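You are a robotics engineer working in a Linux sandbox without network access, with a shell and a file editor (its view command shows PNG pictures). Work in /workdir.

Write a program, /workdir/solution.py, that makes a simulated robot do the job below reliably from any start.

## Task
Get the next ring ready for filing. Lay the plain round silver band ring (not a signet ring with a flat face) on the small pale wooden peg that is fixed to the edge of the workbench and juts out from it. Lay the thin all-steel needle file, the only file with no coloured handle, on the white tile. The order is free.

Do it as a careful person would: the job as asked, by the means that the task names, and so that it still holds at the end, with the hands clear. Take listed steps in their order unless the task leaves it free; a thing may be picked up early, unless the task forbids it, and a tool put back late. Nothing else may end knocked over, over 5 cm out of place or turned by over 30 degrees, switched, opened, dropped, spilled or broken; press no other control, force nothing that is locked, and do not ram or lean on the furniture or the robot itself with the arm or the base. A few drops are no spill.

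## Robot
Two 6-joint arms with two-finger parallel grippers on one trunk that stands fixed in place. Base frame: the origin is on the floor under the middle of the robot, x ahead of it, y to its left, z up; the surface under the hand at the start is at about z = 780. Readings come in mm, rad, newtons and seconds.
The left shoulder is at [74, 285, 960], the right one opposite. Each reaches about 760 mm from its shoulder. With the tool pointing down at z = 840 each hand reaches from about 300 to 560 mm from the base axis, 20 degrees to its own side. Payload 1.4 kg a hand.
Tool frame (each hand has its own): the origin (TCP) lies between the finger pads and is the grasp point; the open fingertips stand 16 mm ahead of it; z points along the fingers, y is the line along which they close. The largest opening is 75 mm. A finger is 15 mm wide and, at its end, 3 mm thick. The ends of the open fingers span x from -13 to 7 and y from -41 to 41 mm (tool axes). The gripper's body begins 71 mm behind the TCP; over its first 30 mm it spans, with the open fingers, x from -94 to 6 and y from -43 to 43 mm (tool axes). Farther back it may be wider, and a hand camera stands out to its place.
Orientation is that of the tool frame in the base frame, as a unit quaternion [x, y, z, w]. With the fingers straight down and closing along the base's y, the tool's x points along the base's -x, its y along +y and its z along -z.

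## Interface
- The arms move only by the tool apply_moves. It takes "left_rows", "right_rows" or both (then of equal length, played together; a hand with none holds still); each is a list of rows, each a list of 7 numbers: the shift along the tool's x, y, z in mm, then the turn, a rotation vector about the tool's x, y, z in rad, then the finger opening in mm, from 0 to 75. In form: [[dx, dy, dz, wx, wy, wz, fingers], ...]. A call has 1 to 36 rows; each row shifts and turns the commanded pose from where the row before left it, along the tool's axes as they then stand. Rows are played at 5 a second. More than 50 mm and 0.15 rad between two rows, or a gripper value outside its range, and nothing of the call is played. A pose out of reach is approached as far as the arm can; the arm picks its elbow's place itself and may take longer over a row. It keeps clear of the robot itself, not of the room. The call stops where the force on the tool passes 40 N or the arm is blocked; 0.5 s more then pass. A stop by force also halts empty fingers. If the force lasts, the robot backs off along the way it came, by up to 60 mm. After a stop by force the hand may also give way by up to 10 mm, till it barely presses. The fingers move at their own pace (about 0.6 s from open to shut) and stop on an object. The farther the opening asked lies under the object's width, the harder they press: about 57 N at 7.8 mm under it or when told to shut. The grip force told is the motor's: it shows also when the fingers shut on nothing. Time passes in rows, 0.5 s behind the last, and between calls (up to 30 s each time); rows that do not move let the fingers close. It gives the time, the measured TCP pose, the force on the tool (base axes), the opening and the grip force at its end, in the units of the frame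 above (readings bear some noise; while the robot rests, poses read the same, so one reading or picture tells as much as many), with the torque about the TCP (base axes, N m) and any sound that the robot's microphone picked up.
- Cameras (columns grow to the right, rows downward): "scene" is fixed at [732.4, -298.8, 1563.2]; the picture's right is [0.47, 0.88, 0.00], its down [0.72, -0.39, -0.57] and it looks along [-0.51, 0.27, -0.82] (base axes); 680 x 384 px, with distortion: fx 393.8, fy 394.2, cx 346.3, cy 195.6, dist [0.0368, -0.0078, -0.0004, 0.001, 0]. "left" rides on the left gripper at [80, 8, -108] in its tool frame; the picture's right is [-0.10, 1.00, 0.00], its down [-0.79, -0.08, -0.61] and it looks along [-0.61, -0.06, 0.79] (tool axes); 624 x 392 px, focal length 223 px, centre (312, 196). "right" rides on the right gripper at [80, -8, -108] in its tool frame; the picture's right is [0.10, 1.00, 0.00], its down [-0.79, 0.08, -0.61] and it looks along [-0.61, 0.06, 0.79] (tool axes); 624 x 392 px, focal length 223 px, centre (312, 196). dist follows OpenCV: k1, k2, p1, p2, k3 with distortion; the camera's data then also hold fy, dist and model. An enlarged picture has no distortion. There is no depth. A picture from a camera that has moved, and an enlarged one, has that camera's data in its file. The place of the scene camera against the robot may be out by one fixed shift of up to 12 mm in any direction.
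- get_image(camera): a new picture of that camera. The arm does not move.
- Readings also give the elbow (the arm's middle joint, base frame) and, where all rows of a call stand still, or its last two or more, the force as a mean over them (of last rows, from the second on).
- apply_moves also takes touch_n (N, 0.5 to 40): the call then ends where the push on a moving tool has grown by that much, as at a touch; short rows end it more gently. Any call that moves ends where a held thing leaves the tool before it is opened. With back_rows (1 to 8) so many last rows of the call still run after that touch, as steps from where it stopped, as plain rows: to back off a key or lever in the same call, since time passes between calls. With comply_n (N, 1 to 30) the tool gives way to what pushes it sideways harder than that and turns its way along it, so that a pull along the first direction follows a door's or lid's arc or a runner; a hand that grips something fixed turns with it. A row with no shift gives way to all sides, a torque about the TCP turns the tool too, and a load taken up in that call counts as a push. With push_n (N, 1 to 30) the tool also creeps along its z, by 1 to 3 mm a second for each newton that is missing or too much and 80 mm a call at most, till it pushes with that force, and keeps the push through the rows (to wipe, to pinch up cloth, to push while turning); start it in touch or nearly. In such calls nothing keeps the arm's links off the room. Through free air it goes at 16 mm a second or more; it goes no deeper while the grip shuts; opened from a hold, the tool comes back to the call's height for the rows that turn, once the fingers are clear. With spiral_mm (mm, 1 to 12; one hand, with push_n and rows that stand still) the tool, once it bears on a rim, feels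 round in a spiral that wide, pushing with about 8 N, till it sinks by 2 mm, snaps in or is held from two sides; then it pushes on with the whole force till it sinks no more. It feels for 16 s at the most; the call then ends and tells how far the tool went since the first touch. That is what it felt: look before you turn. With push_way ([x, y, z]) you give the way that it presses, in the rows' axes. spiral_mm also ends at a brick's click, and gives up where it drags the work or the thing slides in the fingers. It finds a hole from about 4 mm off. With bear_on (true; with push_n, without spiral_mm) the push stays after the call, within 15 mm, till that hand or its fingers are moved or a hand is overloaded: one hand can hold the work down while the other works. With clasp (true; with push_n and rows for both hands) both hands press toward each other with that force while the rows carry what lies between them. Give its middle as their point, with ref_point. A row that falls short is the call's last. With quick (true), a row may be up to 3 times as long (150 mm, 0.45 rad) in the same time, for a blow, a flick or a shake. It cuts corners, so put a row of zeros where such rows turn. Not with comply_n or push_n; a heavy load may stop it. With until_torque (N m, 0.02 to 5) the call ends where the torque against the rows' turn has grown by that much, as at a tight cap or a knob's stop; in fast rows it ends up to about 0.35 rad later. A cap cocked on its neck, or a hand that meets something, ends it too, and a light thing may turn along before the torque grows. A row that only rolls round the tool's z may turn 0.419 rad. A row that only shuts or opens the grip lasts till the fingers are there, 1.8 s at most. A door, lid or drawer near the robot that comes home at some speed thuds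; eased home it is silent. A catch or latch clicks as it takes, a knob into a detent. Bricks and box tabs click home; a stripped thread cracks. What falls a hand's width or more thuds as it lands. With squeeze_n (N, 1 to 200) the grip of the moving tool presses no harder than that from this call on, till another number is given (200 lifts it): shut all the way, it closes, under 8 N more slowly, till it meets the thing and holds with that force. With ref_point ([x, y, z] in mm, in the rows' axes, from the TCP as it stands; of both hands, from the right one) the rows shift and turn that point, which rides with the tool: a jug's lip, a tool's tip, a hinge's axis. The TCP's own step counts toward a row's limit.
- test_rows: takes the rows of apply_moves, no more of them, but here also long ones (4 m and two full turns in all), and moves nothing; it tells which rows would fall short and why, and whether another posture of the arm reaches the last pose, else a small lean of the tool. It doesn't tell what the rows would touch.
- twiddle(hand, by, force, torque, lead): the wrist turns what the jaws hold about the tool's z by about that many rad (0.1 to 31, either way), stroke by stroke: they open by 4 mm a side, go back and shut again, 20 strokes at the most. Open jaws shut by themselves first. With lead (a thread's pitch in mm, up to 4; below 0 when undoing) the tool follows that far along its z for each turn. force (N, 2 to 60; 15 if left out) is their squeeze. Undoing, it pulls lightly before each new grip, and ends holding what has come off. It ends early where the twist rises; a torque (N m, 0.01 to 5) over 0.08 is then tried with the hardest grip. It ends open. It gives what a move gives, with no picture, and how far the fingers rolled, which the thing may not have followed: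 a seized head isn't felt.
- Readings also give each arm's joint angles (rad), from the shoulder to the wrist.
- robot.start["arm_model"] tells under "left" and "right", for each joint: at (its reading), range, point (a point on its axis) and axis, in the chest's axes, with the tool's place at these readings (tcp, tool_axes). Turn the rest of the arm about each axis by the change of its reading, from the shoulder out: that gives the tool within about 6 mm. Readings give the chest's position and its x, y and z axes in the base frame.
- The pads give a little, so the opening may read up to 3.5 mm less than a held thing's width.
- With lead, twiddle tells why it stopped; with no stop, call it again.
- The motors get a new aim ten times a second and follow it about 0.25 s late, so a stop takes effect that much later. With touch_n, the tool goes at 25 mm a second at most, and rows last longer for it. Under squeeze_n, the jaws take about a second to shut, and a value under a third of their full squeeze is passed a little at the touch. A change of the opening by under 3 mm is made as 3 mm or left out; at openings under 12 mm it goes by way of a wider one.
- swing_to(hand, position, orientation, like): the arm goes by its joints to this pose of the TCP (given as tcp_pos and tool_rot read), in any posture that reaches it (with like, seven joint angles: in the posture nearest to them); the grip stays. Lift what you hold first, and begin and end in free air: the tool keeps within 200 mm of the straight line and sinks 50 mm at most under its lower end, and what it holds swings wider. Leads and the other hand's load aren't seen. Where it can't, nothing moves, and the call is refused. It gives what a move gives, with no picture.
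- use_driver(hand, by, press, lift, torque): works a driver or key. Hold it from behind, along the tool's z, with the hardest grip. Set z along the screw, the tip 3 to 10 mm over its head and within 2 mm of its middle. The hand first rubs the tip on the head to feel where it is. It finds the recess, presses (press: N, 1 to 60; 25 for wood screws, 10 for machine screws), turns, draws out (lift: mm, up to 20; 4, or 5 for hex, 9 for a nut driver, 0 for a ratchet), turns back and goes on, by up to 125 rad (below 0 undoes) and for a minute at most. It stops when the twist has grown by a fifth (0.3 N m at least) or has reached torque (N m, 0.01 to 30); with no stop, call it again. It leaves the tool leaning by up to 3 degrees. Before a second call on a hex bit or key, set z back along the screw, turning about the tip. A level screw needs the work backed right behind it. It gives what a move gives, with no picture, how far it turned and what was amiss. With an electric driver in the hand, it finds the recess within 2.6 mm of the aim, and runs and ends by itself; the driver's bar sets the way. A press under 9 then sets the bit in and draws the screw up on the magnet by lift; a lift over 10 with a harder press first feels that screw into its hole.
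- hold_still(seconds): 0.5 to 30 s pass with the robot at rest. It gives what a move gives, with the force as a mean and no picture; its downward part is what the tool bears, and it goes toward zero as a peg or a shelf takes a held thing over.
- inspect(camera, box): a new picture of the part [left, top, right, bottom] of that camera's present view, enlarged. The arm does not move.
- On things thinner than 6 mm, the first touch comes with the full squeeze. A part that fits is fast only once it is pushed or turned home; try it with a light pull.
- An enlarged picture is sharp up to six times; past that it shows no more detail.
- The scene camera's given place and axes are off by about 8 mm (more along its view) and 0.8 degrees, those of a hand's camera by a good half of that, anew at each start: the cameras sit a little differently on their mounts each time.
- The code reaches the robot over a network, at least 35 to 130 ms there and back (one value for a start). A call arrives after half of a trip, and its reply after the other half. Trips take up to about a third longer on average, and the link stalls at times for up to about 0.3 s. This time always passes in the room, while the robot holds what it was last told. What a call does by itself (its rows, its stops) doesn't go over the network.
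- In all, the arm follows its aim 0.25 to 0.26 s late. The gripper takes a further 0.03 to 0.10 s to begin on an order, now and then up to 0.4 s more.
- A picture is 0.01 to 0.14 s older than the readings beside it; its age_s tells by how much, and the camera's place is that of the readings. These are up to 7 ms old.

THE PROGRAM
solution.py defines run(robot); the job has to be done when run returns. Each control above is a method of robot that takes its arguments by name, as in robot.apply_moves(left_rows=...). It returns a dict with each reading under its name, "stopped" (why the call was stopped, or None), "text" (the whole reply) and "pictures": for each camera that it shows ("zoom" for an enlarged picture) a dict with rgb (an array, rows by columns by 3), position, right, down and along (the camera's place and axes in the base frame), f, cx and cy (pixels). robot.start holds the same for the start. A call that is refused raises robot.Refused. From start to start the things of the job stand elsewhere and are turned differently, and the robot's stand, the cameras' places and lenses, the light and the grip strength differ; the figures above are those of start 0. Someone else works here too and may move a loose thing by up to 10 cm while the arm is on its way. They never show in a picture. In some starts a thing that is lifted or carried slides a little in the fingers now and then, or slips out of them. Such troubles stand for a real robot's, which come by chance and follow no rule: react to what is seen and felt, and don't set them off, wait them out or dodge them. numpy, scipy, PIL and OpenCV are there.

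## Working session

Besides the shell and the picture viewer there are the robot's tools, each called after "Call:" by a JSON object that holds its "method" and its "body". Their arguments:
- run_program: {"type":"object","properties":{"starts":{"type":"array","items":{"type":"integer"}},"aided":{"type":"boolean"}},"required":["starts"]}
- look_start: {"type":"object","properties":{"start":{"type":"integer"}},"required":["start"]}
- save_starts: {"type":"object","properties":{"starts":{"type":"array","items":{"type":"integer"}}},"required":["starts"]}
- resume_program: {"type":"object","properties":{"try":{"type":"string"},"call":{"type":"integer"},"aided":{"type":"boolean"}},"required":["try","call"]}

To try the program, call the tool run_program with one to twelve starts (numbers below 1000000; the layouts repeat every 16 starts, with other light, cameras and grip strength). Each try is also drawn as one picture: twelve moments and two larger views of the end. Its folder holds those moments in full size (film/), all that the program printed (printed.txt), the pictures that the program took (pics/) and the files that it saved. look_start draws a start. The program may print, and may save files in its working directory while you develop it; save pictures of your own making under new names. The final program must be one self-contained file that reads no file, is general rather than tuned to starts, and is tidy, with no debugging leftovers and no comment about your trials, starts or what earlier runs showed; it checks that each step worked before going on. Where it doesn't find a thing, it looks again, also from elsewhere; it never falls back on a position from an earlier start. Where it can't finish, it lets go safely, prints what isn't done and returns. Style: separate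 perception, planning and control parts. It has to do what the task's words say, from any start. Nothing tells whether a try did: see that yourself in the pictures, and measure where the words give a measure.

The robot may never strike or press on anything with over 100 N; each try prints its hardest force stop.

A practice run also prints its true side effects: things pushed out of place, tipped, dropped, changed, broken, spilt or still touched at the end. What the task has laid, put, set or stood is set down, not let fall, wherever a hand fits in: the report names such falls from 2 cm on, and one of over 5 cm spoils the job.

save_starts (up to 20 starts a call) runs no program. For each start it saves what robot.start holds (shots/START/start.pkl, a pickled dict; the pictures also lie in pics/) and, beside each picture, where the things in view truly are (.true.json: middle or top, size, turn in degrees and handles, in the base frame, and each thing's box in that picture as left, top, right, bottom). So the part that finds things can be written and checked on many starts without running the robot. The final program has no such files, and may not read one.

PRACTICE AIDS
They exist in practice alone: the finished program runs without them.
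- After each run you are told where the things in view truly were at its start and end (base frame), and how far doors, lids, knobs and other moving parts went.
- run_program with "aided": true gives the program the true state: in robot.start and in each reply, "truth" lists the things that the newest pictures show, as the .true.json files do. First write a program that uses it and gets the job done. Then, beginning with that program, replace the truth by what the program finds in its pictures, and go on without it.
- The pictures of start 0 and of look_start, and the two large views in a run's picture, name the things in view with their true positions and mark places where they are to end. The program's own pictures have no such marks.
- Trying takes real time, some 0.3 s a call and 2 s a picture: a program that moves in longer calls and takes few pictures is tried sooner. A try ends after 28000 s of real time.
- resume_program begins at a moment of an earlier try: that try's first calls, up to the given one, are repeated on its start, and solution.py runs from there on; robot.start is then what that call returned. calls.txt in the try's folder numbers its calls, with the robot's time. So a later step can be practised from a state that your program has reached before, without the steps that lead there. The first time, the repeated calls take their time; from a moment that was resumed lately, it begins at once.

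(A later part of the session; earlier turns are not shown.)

View /workdir/v/sc1.png

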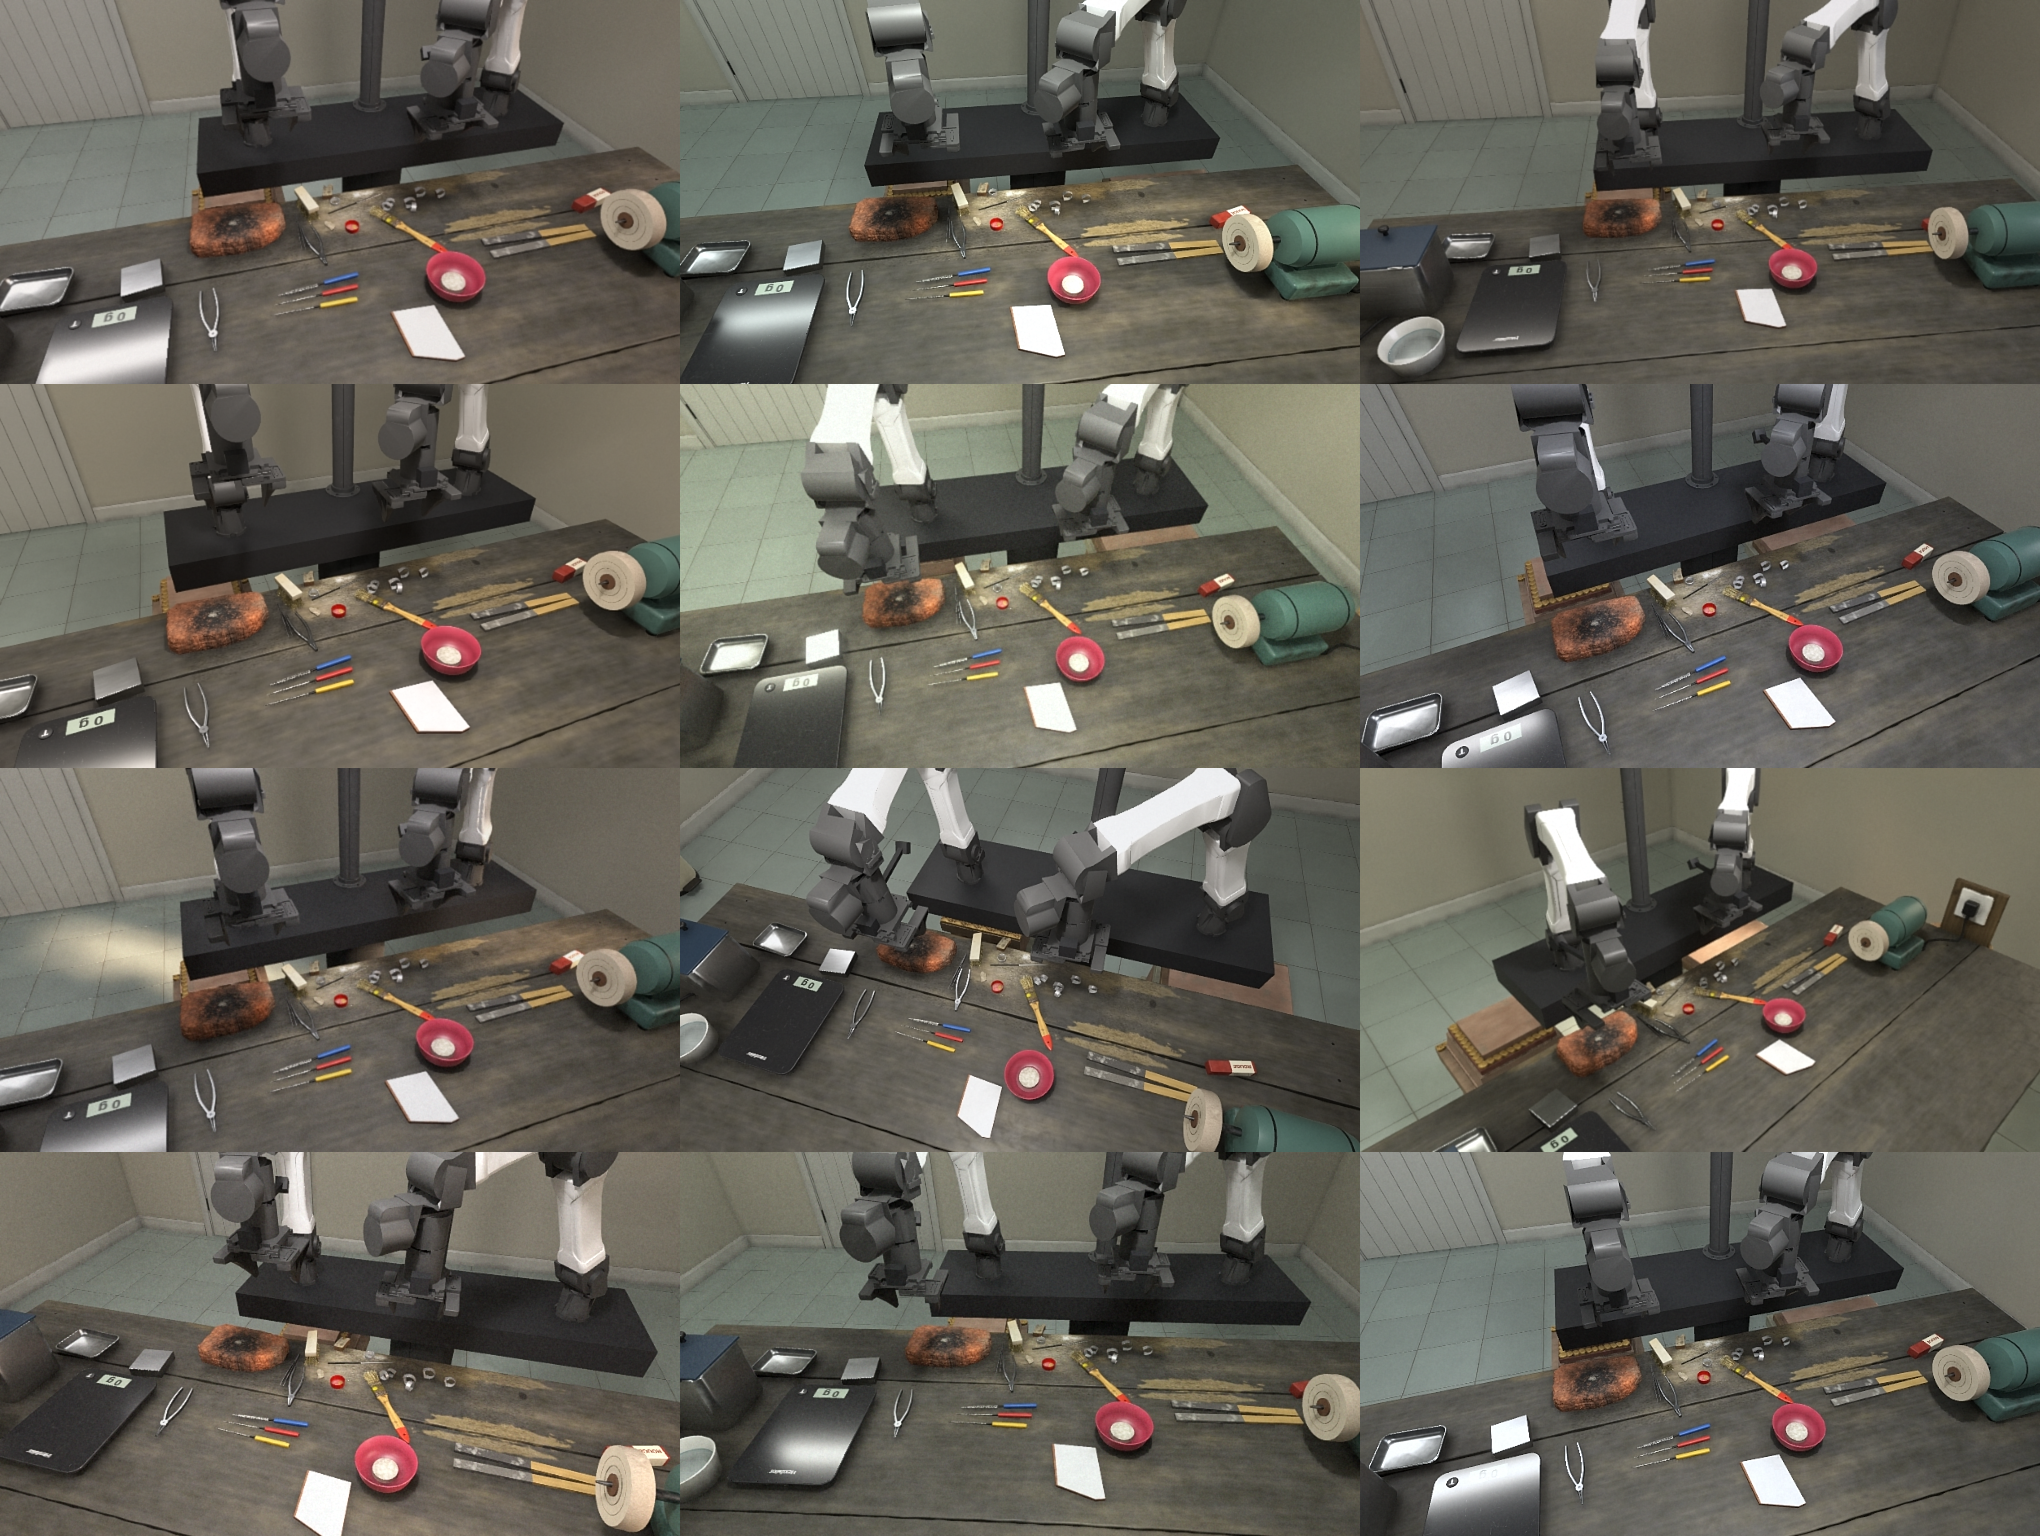

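View /workdir/v/l1.png

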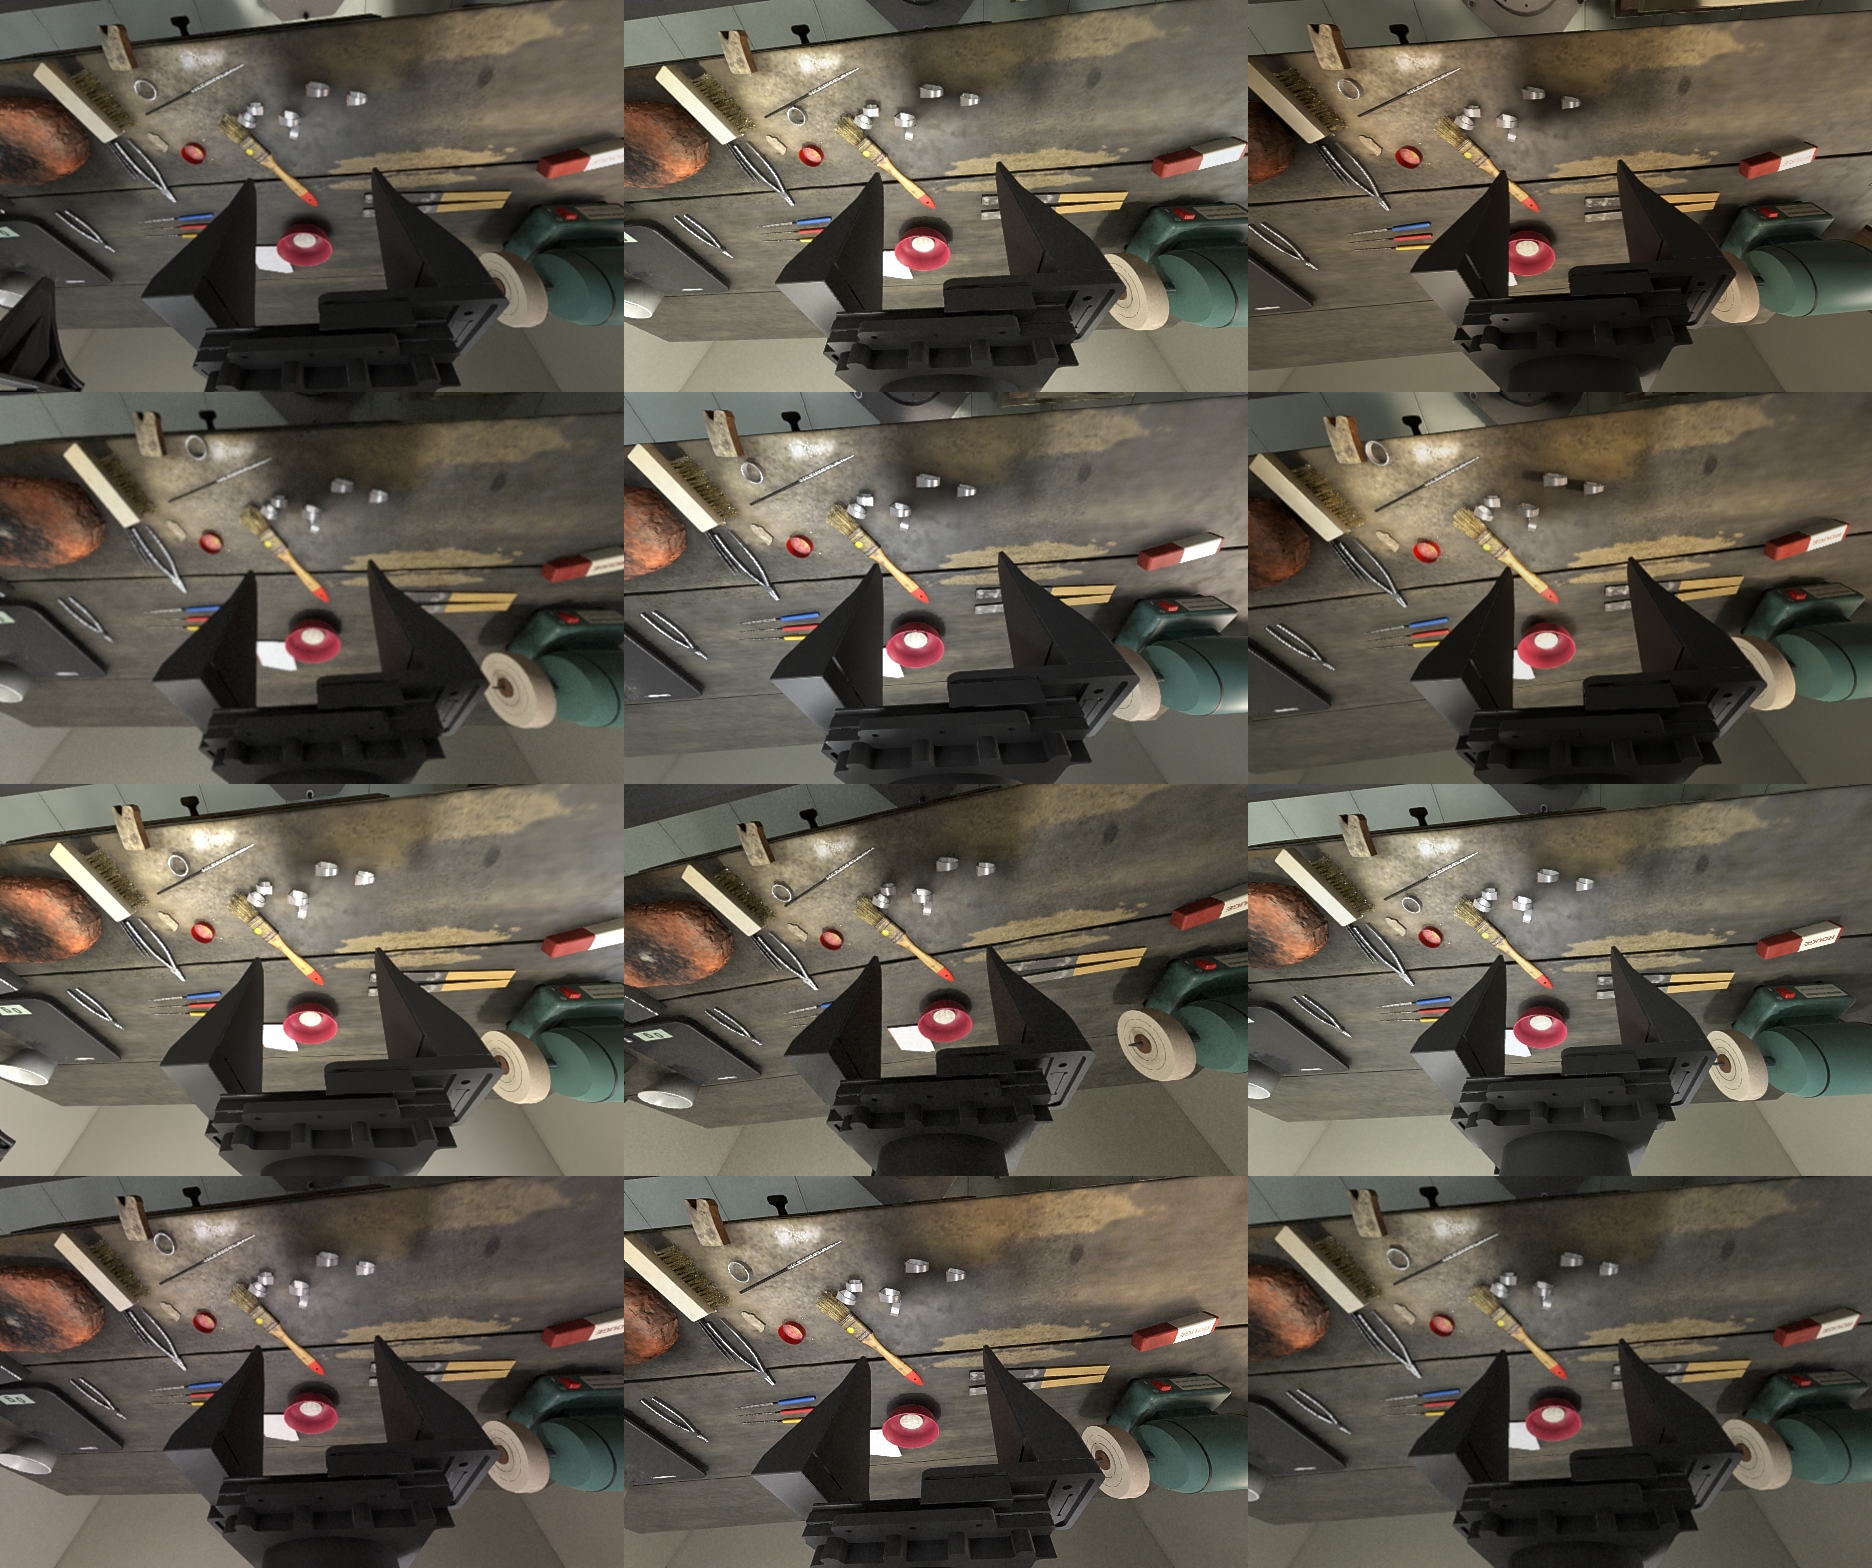

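```bash
cd /workdir; cat > cams.py <<'E'
import pickle,numpy as np
from scipy.spatial.transform import Rotation as Rot
np.set_printoptions(precision=3,suppress=True,linewidth=200)
for s in range(16):
    d=pickle.load(open(f'shots/{s}/start.pkl','rb'))
    for h in ['right']:
        R=Rot.from_quat(d[h+'_tool_rot']).as_matrix(); p=np.array(d[h+'_tcp_pos'])
        c=d['pictures'][h]
        print(s,h,R.T@(c['position']-p),R.T@c['right'],R.T@c['along'],c['f'],c['cx'],c['cy'],c.get('dist'),d[h+'_grip_width'],d[h+'_tool_rot'], d['arm_model'][h]['point'][0])
E
python3 cams.py; python3 -c "
import cv2,numpy as np
ims=[cv2.imread(f'shots/{s}/pics/000_right.png') for s in (1,3,4,7,13,15)]
cv2.imwrite(f'v/a.png',np.vstack([np.hstack(ims[i:i+3]) for i in range(0,6,3)]))
"
```

```text
0 right [  78.366   -8.104 -108.907] [ 0.098  0.995 -0.001] [-0.608  0.061  0.792] 223.4 312.0 196.0 None 74.9 [0.001, 1.0, 0.003, 0.001] [60.0, -300.0, -40.9]
1 right [  81.047   -7.488 -109.488] [ 0.098  0.995 -0.001] [-0.607  0.061  0.792] 223.4 312.0 196.0 None 75.0 [0.001, 1.0, 0.004, 0.002] [60.0, -300.0, -40.9]
2 right [  79.6     -6.125 -109.353] [0.097 0.995 0.002] [-0.609  0.058  0.791] 223.4 312.0 196.0 None 75.1 [0.0, 1.0, 0.004, 0.0] [60.0, -300.0, -40.9]
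3 right [  80.882   -8.384 -109.077] [0.098 0.995 0.001] [-0.608  0.059  0.792] 223.4 312.0 196.0 None 75.0 [-0.001, 1.0, 0.003, 0.002] [60.0, -300.0, -40.9]
4 right [  80.977   -6.184 -109.164] [ 0.097  0.995 -0.003] [-0.608  0.061  0.791] 223.4 312.0 196.0 None 74.9 [-0.001, 1.0, 0.003, 0.002] [60.0, -300.0, -40.9]
5 right [  81.046   -7.528 -109.252] [0.098 0.995 0.   ] [-0.609  0.06   0.791] 223.4 312.0 196.0 None 74.9 [0.0, 1.0, 0.004, 0.003] [60.0, -300.0, -40.9]
6 right [  79.923   -8.905 -109.139] [0.098 0.995 0.001] [-0.607  0.059  0.792] 223.4 312.0 196.0 None 74.9 [-0.004, 1.0, 0.003, 0.003] [60.0, -300.0, -40.9]
7 right [  78.686   -6.603 -109.141] [ 0.098  0.995 -0.   ] [-0.608  0.06   0.792] 223.4 312.0 196.0 None 75.0 [0.001, 1.0, 0.003, 0.0] [60.0, -300.0, -40.9]
8 right [  79.947   -9.443 -109.342] [0.098 0.995 0.002] [-0.61   0.059  0.79 ] 223.4 312.0 196.0 None 75.0 [-0.005, 1.0, 0.003, 0.003] [60.0, -300.0, -40.9]
9 right [  81.042   -6.895 -109.508] [ 0.099  0.995 -0.002] [-0.608  0.062  0.792] 223.4 312.0 196.0 None 74.9 [-0.004, 1.0, 0.003, 0.001] [60.0, -300.0, -40.9]
10 right [  78.01    -7.4   -109.435] [0.098 0.995 0.002] [-0.608  0.059  0.791] 223.4 312.0 196.0 None 74.9 [-0.004, 1.0, 0.004, 0.003] [60.0, -300.0, -40.9]
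11 right [  78.902   -8.513 -109.189] [ 0.097  0.995 -0.   ] [-0.607  0.06   0.792] 223.4 312.0 196.0 None 74.9 [-0.004, 1.0, 0.003, 0.004] [60.0, -300.0, -40.9]
12 right [  80.44    -6.536 -109.487] [ 0.099  0.995 -0.001] [-0.609  0.062  0.791] 223.4 312.0 196.0 None 75.1 [-0.003, 1.0, -0.001, 0.0] [60.0, -300.0, -40.9]
13 right [  79.682   -6.447 -109.   ] [0.097 0.995 0.001] [-0.609  0.059  0.791] 223.4 312.0 196.0 None 75.0 [0.0, 1.0, 0.003, 0.001] [60.0, -300.0, -40.9]
14 right [  81.135   -8.358 -109.216] [0.097 0.995 0.   ] [-0.609  0.059  0.791] 223.4 312.0 196.0 None 75.0 [-0.003, 1.0, 0.003, 0.001] [60.0, -300.0, -40.9]
15 right [  80.438   -6.562 -109.306] [ 0.096  0.995 -0.001] [-0.609  0.059  0.791] 223.4 312.0 196.0 None 75.1 [0.0, 1.0, 0.002, -0.002] [60.0, -300.0, -40.9]
```

View /workdir/v/a.png

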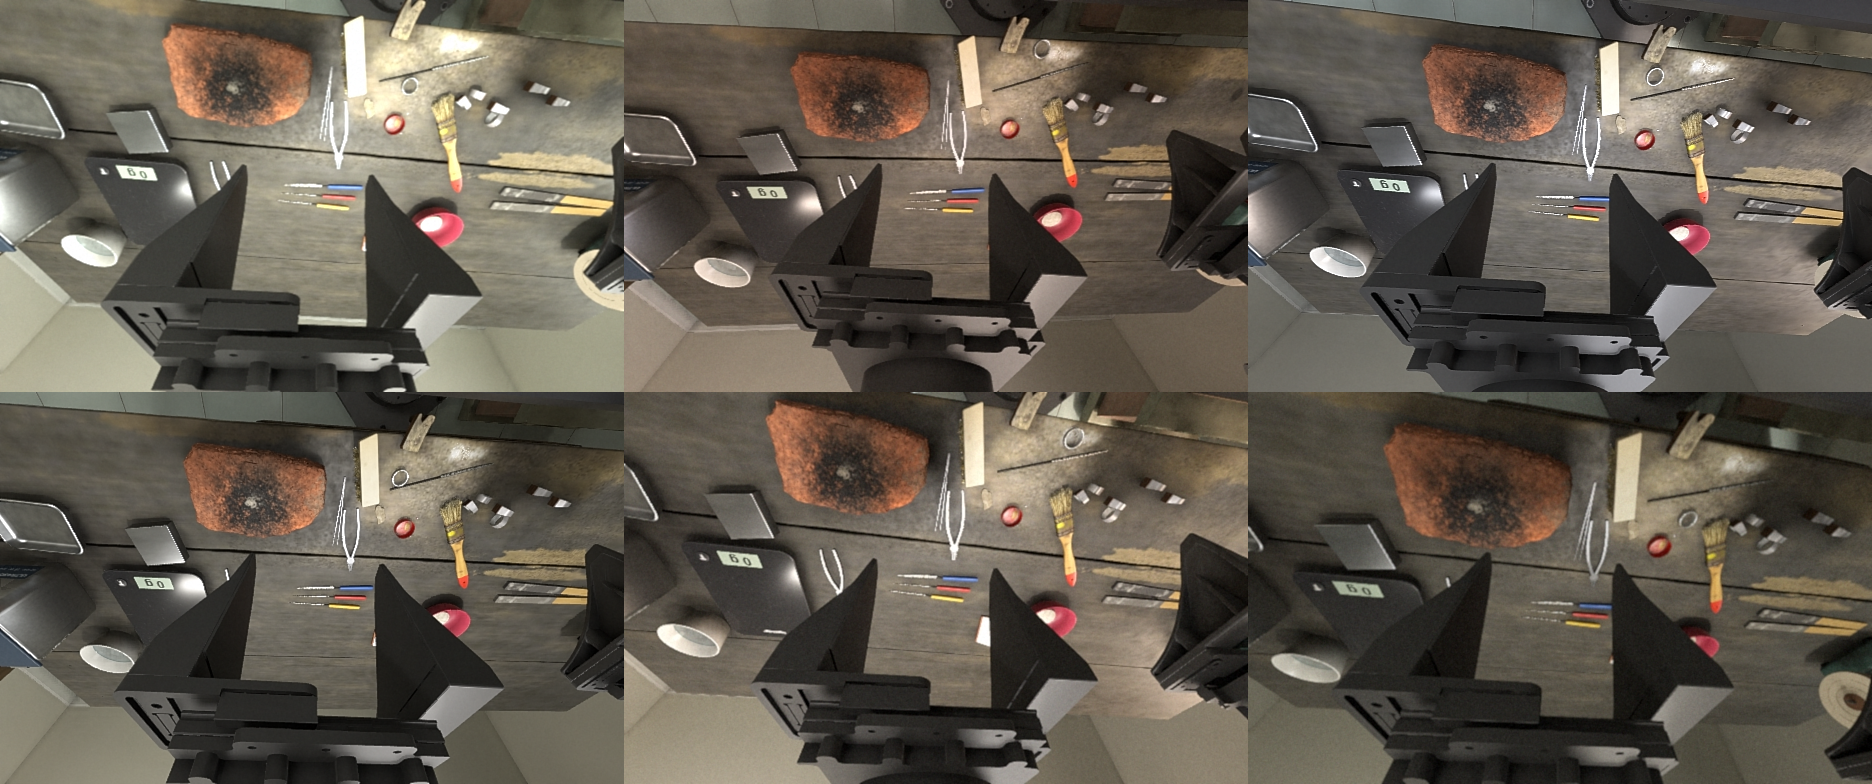

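```bash
cd /workdir; mkdir -p exp; cat > exp/base.py <<'E'
import numpy as np, pickle, cv2, time
from scipy.spatial.transform import Rotation as Rot
np.set_printoptions(precision=2,suppress=True,linewidth=200)
DOWN=np.diag([-1.,1,-1])
def ori(yaw,pitch=0,roll=0):
    return Rot.from_euler('ZYX',[yaw,-pitch,roll],degrees=True).as_matrix()@DOWN
class H:
    def __init__(s,robot,h='right'):
        s.r=robot;s.h=h;s.take(robot.start);s.cp=s.p.copy();s.cR=s.R.copy();s.g=75;s.log=[]
    def take(s,d):
        s.d=d
        if s.h+'_tcp_pos' in d:
            s.p=np.array(d[s.h+'_tcp_pos']);s.R=Rot.from_quat(d[s.h+'_tool_rot']).as_matrix()
    def rows(s,p,R,g,step=25,rs=0.1,n=None):
        dp=np.array(p,float)-s.cp;w=Rot.from_matrix(s.cR.T@R).as_rotvec()
        n=n or int(max(1,np.ceil(np.linalg.norm(dp)/step),np.ceil(np.linalg.norm(w)/rs)))
        out=[];Rk=s.cR
        for k in range(n):
            out.append([*map(float,Rk.T@dp/n),*map(float,w/n),float(g)]);Rk=Rk@Rot.from_rotvec(w/n).as_matrix()
        return out
    def go(s,p,R=None,g=None,step=25,n=None,still=1,**kw):
        R=s.cR if R is None else R;g=s.g if g is None else g
        rows=s.rows(p,R,g,step,n=n)+[[0,0,0,0,0,0,float(g)]]*still
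        d=s.r.apply_moves(**{s.h+'_rows':rows},**kw);s.take(d);s.cp=np.array(p,float);s.cR=R;s.g=g
        print('go t%.1f'%d['time'],s.cp,'err',s.p-s.cp,np.degrees(Rot.from_matrix(s.R@s.cR.T).as_rotvec()),'F',d[s.h+'_force'],'g',d[s.h+'_grip_width'],d[s.h+'_grasp_force'],d['stopped'],list(d.get('pictures',{})))
        return d
    def shot(s,tag,box=None,cam=None):
        cam=cam or s.h
        d=s.r.get_image(camera=cam) if box is None else s.r.inspect(camera=cam,box=box)
        s.log.append(dict(tag=tag,d=d,last={k:v for k,v in s.d.items() if k!='pictures'},box=box,cp=s.cp.copy(),cR=s.cR.copy()));return d
    def save(s):
        pickle.dump(dict(start=s.r.start,log=s.log),open('log.pkl','wb'))
E
cat > exp/e1.py <<'E'
def run(robot):
    a=H(robot)
    d=a.go([330,-200,930],ori(0))
    print(d['text'])
    d=a.shot('v0');print(d['text'],d.keys())
    d=a.go([300,-150,880],ori(0,-20))
    a.shot('v1')
    d=a.shot('v1z',[208,60,416,190]);print(d['text'],{k:(v.shape if k=='rgb' else v) for k,v in d['pictures']['zoom'].items()})
    a.go([280,-150,850],ori(0,0))
    a.shot('v2')
    a.shot('v2z',[208,0,416,130])
    a.shot('v2z2',[156,0,468,196])
    a.go([280,-150,850],ori(0,0),g=30)
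    a.shot('g30',[252,140,372,260])
    a.go([280,-150,850],ori(0,0),g=0,still=4)
    a.shot('g0',[252,140,372,260])
    a.shot('g0full')
    a.shot('scene',cam='scene')
    for p,R in [([575,-97,805],ori(20,0)),([575,-97,805],ori(20,15)),([575,-97,805],ori(20,20)),([575,-97,805],ori(20,25)),([575,-97,805],ori(0,25)),([198,-168,810],ori(0,0)),([198,-168,810],ori(45,0)),([198,-168,810],ori(90,0)),([198,-168,810],ori(135,0)),([198,-168,810],ori(-45,0)),([245,-115,797],ori(107,25)),([245,-115,797],ori(-73,25))]:
        d=robot.test_rows(right_rows=a.rows(p,R,30,n=1))
        print(p,d['text'],[k for k in d])
    a.save()
E
cat exp/base.py exp/e1.py > solution.py
```

```text
(no output)
```

Call:
{"method": "run_program", "body": {"starts": [0], "aided": true}}

```text
start 0: the program ran to its end; ended at 10 s after 27 calls; force stops 0; side effects: none; picture: runs/002_start0/film.png
truly, at the start (base frame, mm): plain band ring middle [238.0, -163.0, 785.0], turned -103.0 degrees; bench pin middle [198.0, -168.0, 786.0], turned -90.0 degrees; half-round needle file middle [245.0, -115.0, 782.0], turned 107.0 degrees; white tile top [575.0, -97.0, 786.0], turned -94.0 degrees; signet ring middle [254.0, 29.0, 792.0], turned -96.0 degrees; signet ring middle [283.0, -6.0, 791.0], turned -100.0 degrees; signet ring middle [299.0, -4.0, 790.0], turned 158.0 degrees; signet ring middle [267.0, 72.0, 790.0], turned -92.0 degrees; signet ring middle [268.0, -46.0, 788.0], turned 78.0 degrees; flat-nose pliers middle [350.0, -228.0, 784.0], turned 9.0 degrees; signet ring middle [281.0, -58.0, 789.0], turned -126.0 degrees; flat-nose pliers handle middle [350.0, -217.0, 783.0], turned to 0.0 degrees (shut 0.0, open 28.0); tweezers arm middle [296.0, -251.0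, 784.0], turned to 0.0 degrees (shut 0.0, open 4.0); steel tweezers middle [304.0, -247.0, 784.0], turned -1.0 degrees; soldering brick middle [281.0, -364.0, 798.0], turned -90.0 degrees; paintbrush middle [357.0, -38.0, 784.0], turned -147.0 degrees
truly, at the end (base frame, mm): plain band ring middle [238.0, -163.0, 785.0], turned -103.0 degrees; bench pin middle [198.0, -168.0, 786.0], turned -90.0 degrees; half-round needle file middle [245.0, -115.0, 782.0], turned 107.0 degrees; white tile top [575.0, -97.0, 786.0], turned -94.0 degrees; red bottle cap middle [320.0, -145.0, 786.0], turned -90.0 degrees; solder bead middle [305.0, -127.0, 781.0], turned -90.0 degrees; crucible shard middle [302.0, -186.0, 782.0], turned -90.0 degrees; brass wire brush middle [241.0, -224.0, 798.0], turned -165.0 degrees; signet ring middle [281.0, -58.0, 789.0], turned -126.0 degrees; flat-nose pliers handle middle [350.0, -217.0, 783.0], turned to 0.0 degrees (shut 0.0, open 28.0); steel tweezers middle [304.0, -247.0, 784.0], turned -1.0 degrees; tweezers arm middle [296.0, -251.0, 784.0], turned to 0.0 degrees (shut 0.0, open 4.0); signet ring middle [268.0, -46.0, 788.0], turned 78.0 degrees; flat-nose pliers middle [350.0, -228.0, 784.0], turned 9.0 degrees; paintbrush middle [357.0, -38.0, 784.0], turned -147.0 degrees; signet ring middle [283.0, -6.0, 791.0], turned -100.0 degrees
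truly, parts that move: flat-nose pliers handle turns from 0 (shut) to 28 (open) degrees: 0 at the start, 0 to 0 on the way, 0 at the end; tweezers arm turns from 0 (shut) to 4 (open) degrees: 0 at the start, 0 to 0 on the way, 0 at the end
 'rgb': (392, 624, 3)}
go t5.3 [ 280. -150.  850.] err [-0.2 -0.4 -1.6] [0.34 0.46 0.  ] F [1.7, -0.1, -0.3] g 74.9 0.1 None []
go t6.9 [ 280. -150.  850.] err [-0.2 -0.6 -1.6] [0.23 0.46 0.  ] F [2.7, 0.6, -0.9] g 30.4 0.0 None []
go t8.7 [ 280. -150.  850.] err [-0.2 -0.6 -1.6] [0.23 0.46 0.11] F [2.7, 0.7, -1.4] g 0.0 38.8 None []
[575, -97, 805] right hand would fall short: row 1 (row 1: joint 4 at its end (1 is at the shoulder); short by 71.0 mm and 0.087 rad; no clear posture reaches the last pose from here; it does with the tool turned by [0.471, -0.227, 0.0] rad about the base axes) ['stopped', 'text', 'right hand would fall short', 'truth', 'pictures']
[575, -97, 805] right hand would fall short: row 1 (row 1: the arm can't take that pose from this posture; short by 8.0 mm and 0.017 rad; no clear posture reaches the last pose from here; it does with the tool turned by [0.227, -0.105, 0.052] rad about the base axes) ['stopped', 'text', 'right hand would fall short', 'truth', 'pictures']
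[575, -97, 805] every row is in reach ['stopped', 'text', 'every row is in reach', 'truth', 'pictures']
[575, -97, 805] every row is in reach ['stopped', 'text', 'every row is in reach', 'truth', 'pictures']
[575, -97, 805] every row is in reach ['stopped', 'text', 'every row is in reach', 'truth', 'pictures']
[198, -168, 810] every row is in reach ['stopped', 'text', 'every row is in reach', 'truth', 'pictures']
[198, -168, 810] every row is in reach ['stopped', 'text', 'every row is in reach', 'truth', 'pictures']
[198, -168, 810] every row is in reach ['stopped', 'text', 'every row is in reach', 'truth', 'pictures']
[198, -168, 810] right hand would fall short: row 1 (row 1: the arm would meet the robot's body; short by 13.0 mm and 0.314 rad; no clear posture reaches the last pose from here; it does with the tool turned by [0.0, 0.524, 0.0] rad about the base axes) ['stopped', 'text', 'right hand would fall short', 'truth', 'pictures']
[198, -168, 810] every row is in reach ['stopped', 'text', 'every row is in reach', 'truth', 'pictures']
[245, -115, 797] every row is in reach ['stopped', 'text', 'every row is in reach', 'truth', 'pictures']
[245, -115, 797] right hand would fall short: row 1 (row 1: the arm would meet the other arm; short by 21.0 mm and 0.401 rad; no clear posture reaches the last pose from here; it does with the tool turned by [0.122, 0.209, -0.07] rad about the base axes) ['stopped', 'text', 'right hand would fall short', 'truth', 'pictures']
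```

```bash
cd /workdir; ls -R runs/002_start0 | head -70; head -c 5000 runs/002_start0/printed.txt
```

```text
runs/002_start0:
calls.txt
film
film.png
log.pkl
pics
printed.txt
solution.py

runs/002_start0/film:
00_0s.png
01_0s.png
02_5s.png
03_5s.png
04_5s.png
05_5s.png
06_9s.png
07_9s.png
08_9s.png
09_9s.png
10_10s.png
11_10s.png

runs/002_start0/pics:
000_left.json
000_left.png
000_right.json
000_right.png
000_scene.json
000_scene.png
002_right.json
002_right.png
004_right.json
004_right.png
005_zoom.json
005_zoom.png
008_right.json
008_right.png
009_zoom.json
009_zoom.png
010_zoom.json
010_zoom.png
012_zoom.json
012_zoom.png
014_zoom.json
014_zoom.png
015_right.json
015_right.png
016_scene.json
016_scene.png
go t1.8 [ 330. -200.  930.] err [ 0.6 -1.  -1.8] [0.34 0.57 0.  ] F [4.4, -0.2, 1.3] g 74.9 0.0 None []
time: 1.8
left_tcp_pos: [269.8, 34.0, 952.4]
left_tool_rot: [0.003, 1.0, 0.006, -0.001]
left_force: [-0.1, 0.6, -0.4]
left_ft_torque: [-0.04, 0.02, -0.03]
left_grip_width: 74.9
left_grasp_force: 0.1
left_joint angles: [0.812, 0.38, 0.0, 1.48, 1.29, 1.578, 0.806]
left_elbow: [140.9, 214.2, 1205.0]
right_tcp_pos: [330.6, -201.0, 928.2]
right_tool_rot: [0.0, 1.0, 0.003, -0.005]
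right_force: [4.4, -0.2, 1.3]
right_ft_torque: [0.04, 0.01, 0.03]
right_grip_width: 74.9
right_grasp_force: 0.0
right_joint angles: [0.3, 0.246, 0.0, 1.756, 1.147, 1.56, 0.3]
right_elbow: [141.2, -275.0, 1216.0]
right joints allow a turn about the tool's z of: [1.745, -2.443]
chest position: [-0.1, -0.1, 960.0]
chest axes: [[1.0, 0.0, 0.0], [0.0, 1.0, 0.0], [0.0, 0.0, 1.0]]
taken dict_keys(['stopped', 'text', 'taken', 'truth', 'pictures'])
go t3.4 [ 300. -150.  880.] err [ 0.3 -2.3  0.6] [-0.23 -0.55  0.04] F [-3.9, -2.4, -2.1] g 74.9 0.0 None []
3.00 times; it has an f, cx and cy of its own {'position': array([ 262.4, -159.6, 1009.9]), 'right': array([-0.09,  1.  ,  0.03]), 'down': array([0.95, 0.08, 0.31]), 'along': array([ 0.31,  0.06, -0.95]), 'f': 670.3, 'cx': 312.0, 'cy': 409.0, 'age_s': 0.046, 'rgb': (392, 624, 3)}
go t5.3 [ 280. -150.  850.] err [-0.2 -0.4 -1.6] [0.34 0.46 0.  ] F [1.7, -0.1, -0.3] g 74.9 0.1 None []
go t6.9 [ 280. -150.  850.] err [-0.2 -0.6 -1.6] [0.23 0.46 0.  ] F [2.7, 0.6, -0.9] g 30.4 0.0 None []
go t8.7 [ 280. -150.  850.] err [-0.2 -0.6 -1.6] [0.23 0.46 0.11] F [2.7, 0.7, -1.4] g 0.0 38.8 None []
[575, -97, 805] right hand would fall short: row 1 (row 1: joint 4 at its end (1 is at the shoulder); short by 71.0 mm and 0.087 rad; no clear posture reaches the last pose from here; it does with the tool turned by [0.471, -0.227, 0.0] rad about the base axes) ['stopped', 'text', 'right hand would fall short', 'truth', 'pictures']
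[575, -97, 805] right hand would fall short: row 1 (row 1: the arm can't take that pose from this posture; short by 8.0 mm and 0.017 rad; no clear posture reaches the last pose from here; it does with the tool turned by [0.227, -0.105, 0.052] rad about the base axes) ['stopped', 'text', 'right hand would fall short', 'truth', 'pictures']
[575, -97, 805] every row is in reach ['stopped', 'text', 'every row is in reach', 'truth', 'pictures']
[575, -97, 805] every row is in reach ['stopped', 'text', 'every row is in reach', 'truth', 'pictures']
[575, -97, 805] every row is in reach ['stopped', 'text', 'every row is in reach', 'truth', 'pictures']
[198, -168, 810] every row is in reach ['stopped', 'text', 'every row is in reach', 'truth', 'pictures']
[198, -168, 810] every row is in reach ['stopped', 'text', 'every row is in reach', 'truth', 'pictures']
[198, -168, 810] every row is in reach ['stopped', 'text', 'every row is in reach', 'truth', 'pictures']
[198, -168, 810] right hand would fall short: row 1 (row 1: the arm would meet the robot's body; short by 13.0 mm and 0.314 rad; no clear posture reaches the last pose from here; it does with the tool turned by [0.0, 0.524, 0.0] rad about the base axes) ['stopped', 'text', 'right hand would fall short', 'truth', 'pictures']
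[198, -168, 810] every row is in reach ['stopped', 'text', 'every row is in reach', 'truth', 'pictures']
[245, -115, 797] every row is in reach ['stopped', 'text', 'every row is in reach', 'truth', 'pictures']
[245, -115, 797] right hand would fall short: row 1 (row 1: the arm would meet the other arm; short by 21.0 mm and 0.401 rad; no clear posture reaches the last pose from here; it does with the tool turned by [0.122, 0.209, -0.07] rad about the base axes) ['stopped', 'text', 'right hand would fall short', 'truth', 'pictures']
```

```bash
cd /workdir; cat > mont.py <<'E'
import sys,cv2,numpy as np
def mont(ims,cols,out='v/a.png',scale=1):
    ims=[cv2.imread(i) if isinstance(i,str) else i for i in ims]
    ims=[cv2.cvtColor(i,cv2.COLOR_GRAY2BGR) if i.ndim==2 else i for i in ims]
    if scale!=1: ims=[cv2.resize(i,None,fx=scale,fy=scale,interpolation=cv2.INTER_AREA if scale<1 else cv2.INTER_CUBIC) for i in ims]
    h=max(i.shape[0] for i in ims);w=max(i.shape[1] for i in ims)
    rows=(len(ims)+cols-1)//cols
    M=np.zeros((rows*h,cols*w,3),np.uint8)
    for k,i in enumerate(ims): M[k//cols*h:k//cols*h+i.shape[0],k%cols*w:k%cols*w+i.shape[1]]=i
    cv2.imwrite(out,M)
if __name__=='__main__': mont(sys.argv[2:],int(sys.argv[1]))
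E
cd runs/002_start0/pics; python3 -c "
import sys; sys.path.insert(0,'/workdir')
from mont import mont
mont(['002_right.png','004_right.png','005_zoom.png','008_right.png','009_zoom.png','010_zoom.png','012_zoom.png','014_zoom.png','015_right.png'],3,'/workdir/v/a.png')"; cat 012_zoom.json
```

```text
{"position": [202.1, -159.5, 957.8], "right": [-0.097, 0.9952, 0.0047], "down": [0.7916, 0.0742, 0.6064], "along": [0.6032, 0.0626, -0.7951], "f": 729.9, "cx": 312.0, "cy": 182.9, "age_s": 0.03}
```

View /workdir/v/a.png

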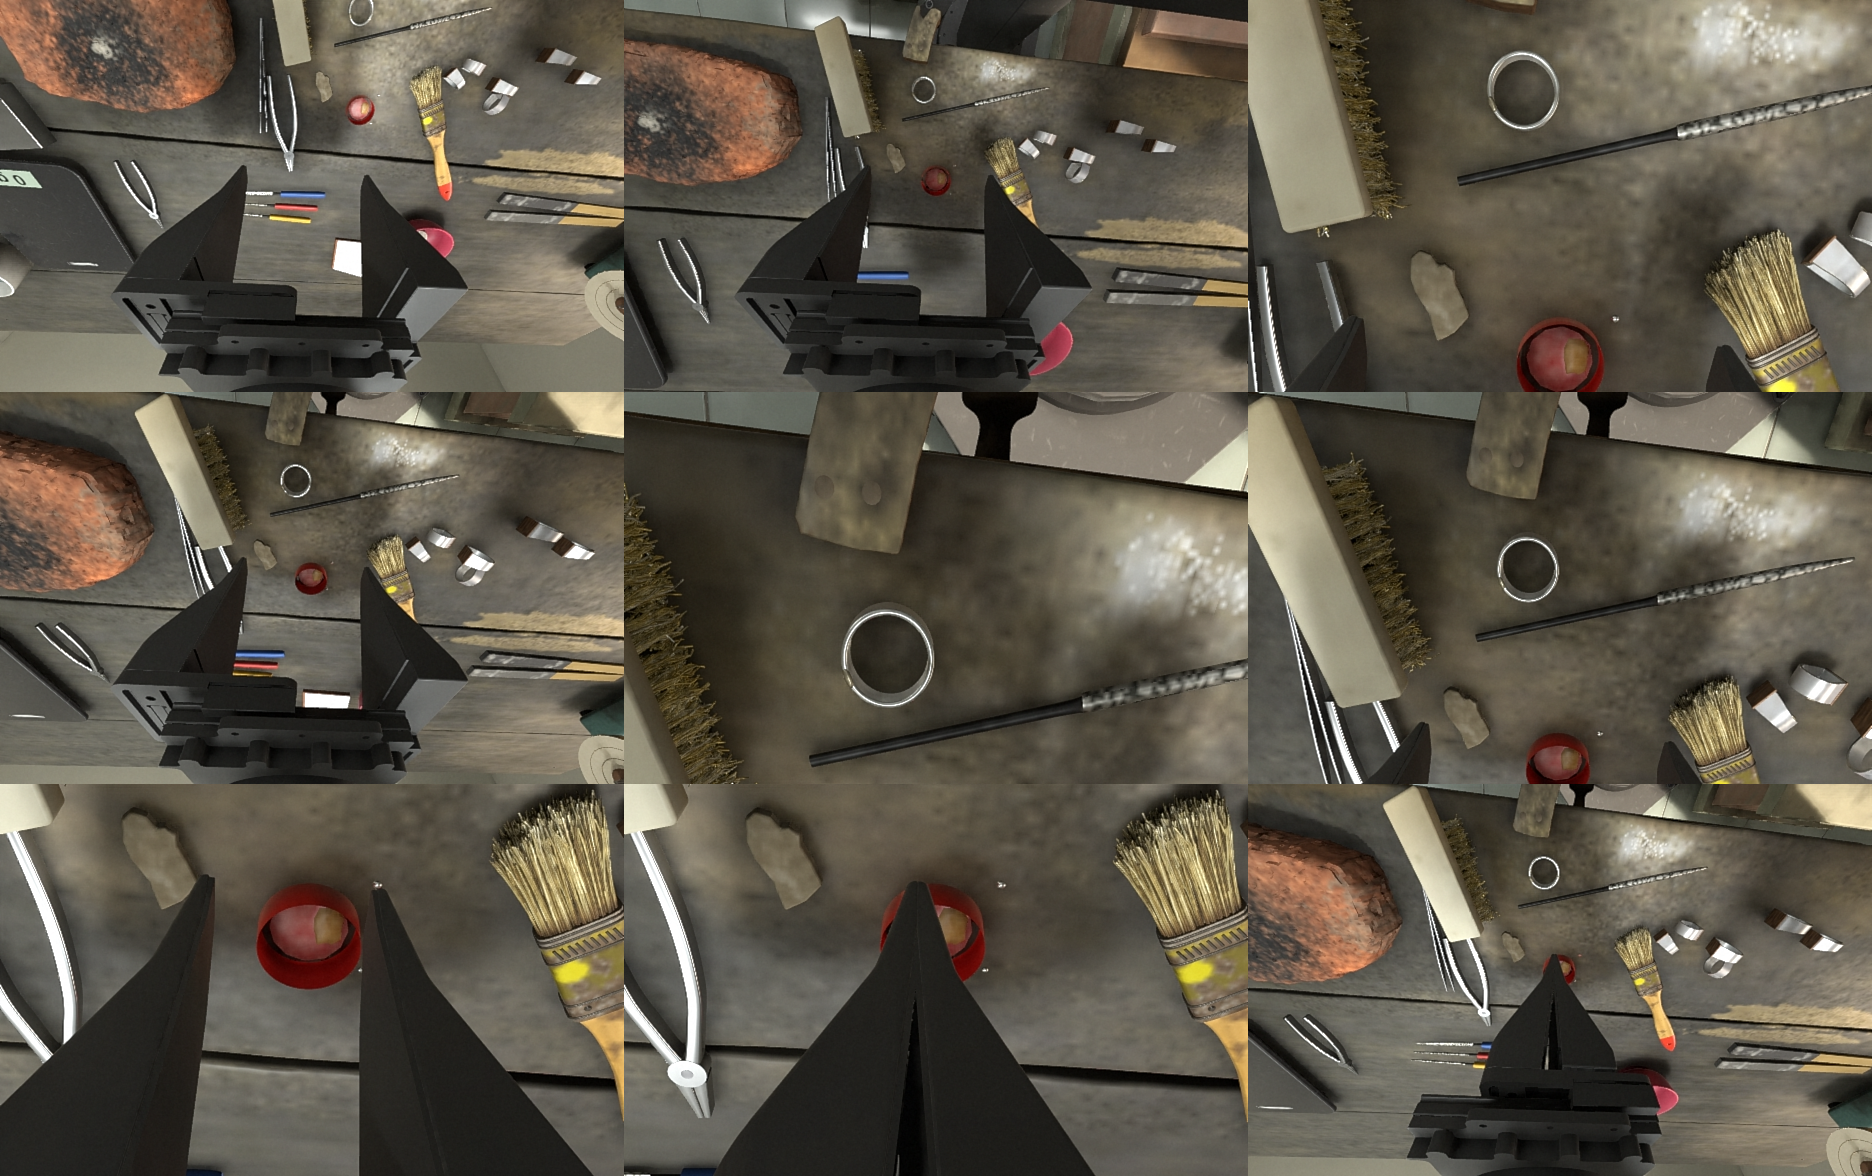

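```bash
cd /workdir; cat >> exp/base.py <<'E'
CAM=np.array([80,-8,-108.])
def boxat(a,P,half):
    c=a.cam
    R=a.R@c[0];p=a.p+a.R@c[1];q=R.T@(np.array(P,float)-p);u=312+223.4*q[0]/q[2];v=196+223.4*q[1]/q[2]
    hw=312/half;hh=196/half
    u=np.clip(u,hw,624-hw);v=np.clip(v,hh,392-hh)
    return [int(round(u-hw)),int(round(v-hh)),int(round(u+hw)),int(round(v+hh))]
def setcam(a):
    c=a.r.start['pictures'][a.h];R=Rot.from_quat(a.r.start[a.h+'_tool_rot']).as_matrix();p=np.array(a.r.start[a.h+'_tcp_pos'])
    a.cam=(R.T@np.array([c['right'],c['down'],c['along']]).T,R.T@(c['position']-p))
E
cat > exp/e2.py <<'E'
def run(robot):
    a=H(robot);setcam(a);b=H(robot,'left');setcam(b)
    b.go([330,150,950],ori(0))
    pin=[190,-168,790]
    for k,(p,R) in enumerate([([250,-168,860],ori(0,-20)),([210,-168,830],ori(0,0)),([198,-168,830],ori(60,0)),([198,-130,830],ori(90,15)),([220,-200,850],ori(-40,0))]):
        a.go(p,R);a.shot('p%d'%k);a.shot('p%dz'%k,boxat(a,pin,4))
    a.go([400,-150,880],ori(20,10))
    a.go([560,-100,860],ori(20,25));a.shot('t');a.shot('tz',boxat(a,[575,-97,786],2))
    a.go([400,-60,880],ori(0,0),g=30)
    b.go([400,60,900],ori(-90,40))
    b.shot('f');b.shot('fz',boxat(b,[400,-60,895],3))
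    a.go([400,-60,880],ori(90,0),g=30)
    b.shot('f2');b.shot('f2z',boxat(b,[400,-60,895],3))
    a.log+=b.log
    a.save()
E
cat exp/base.py exp/e2.py > solution.py
```

```text
(no output)
```

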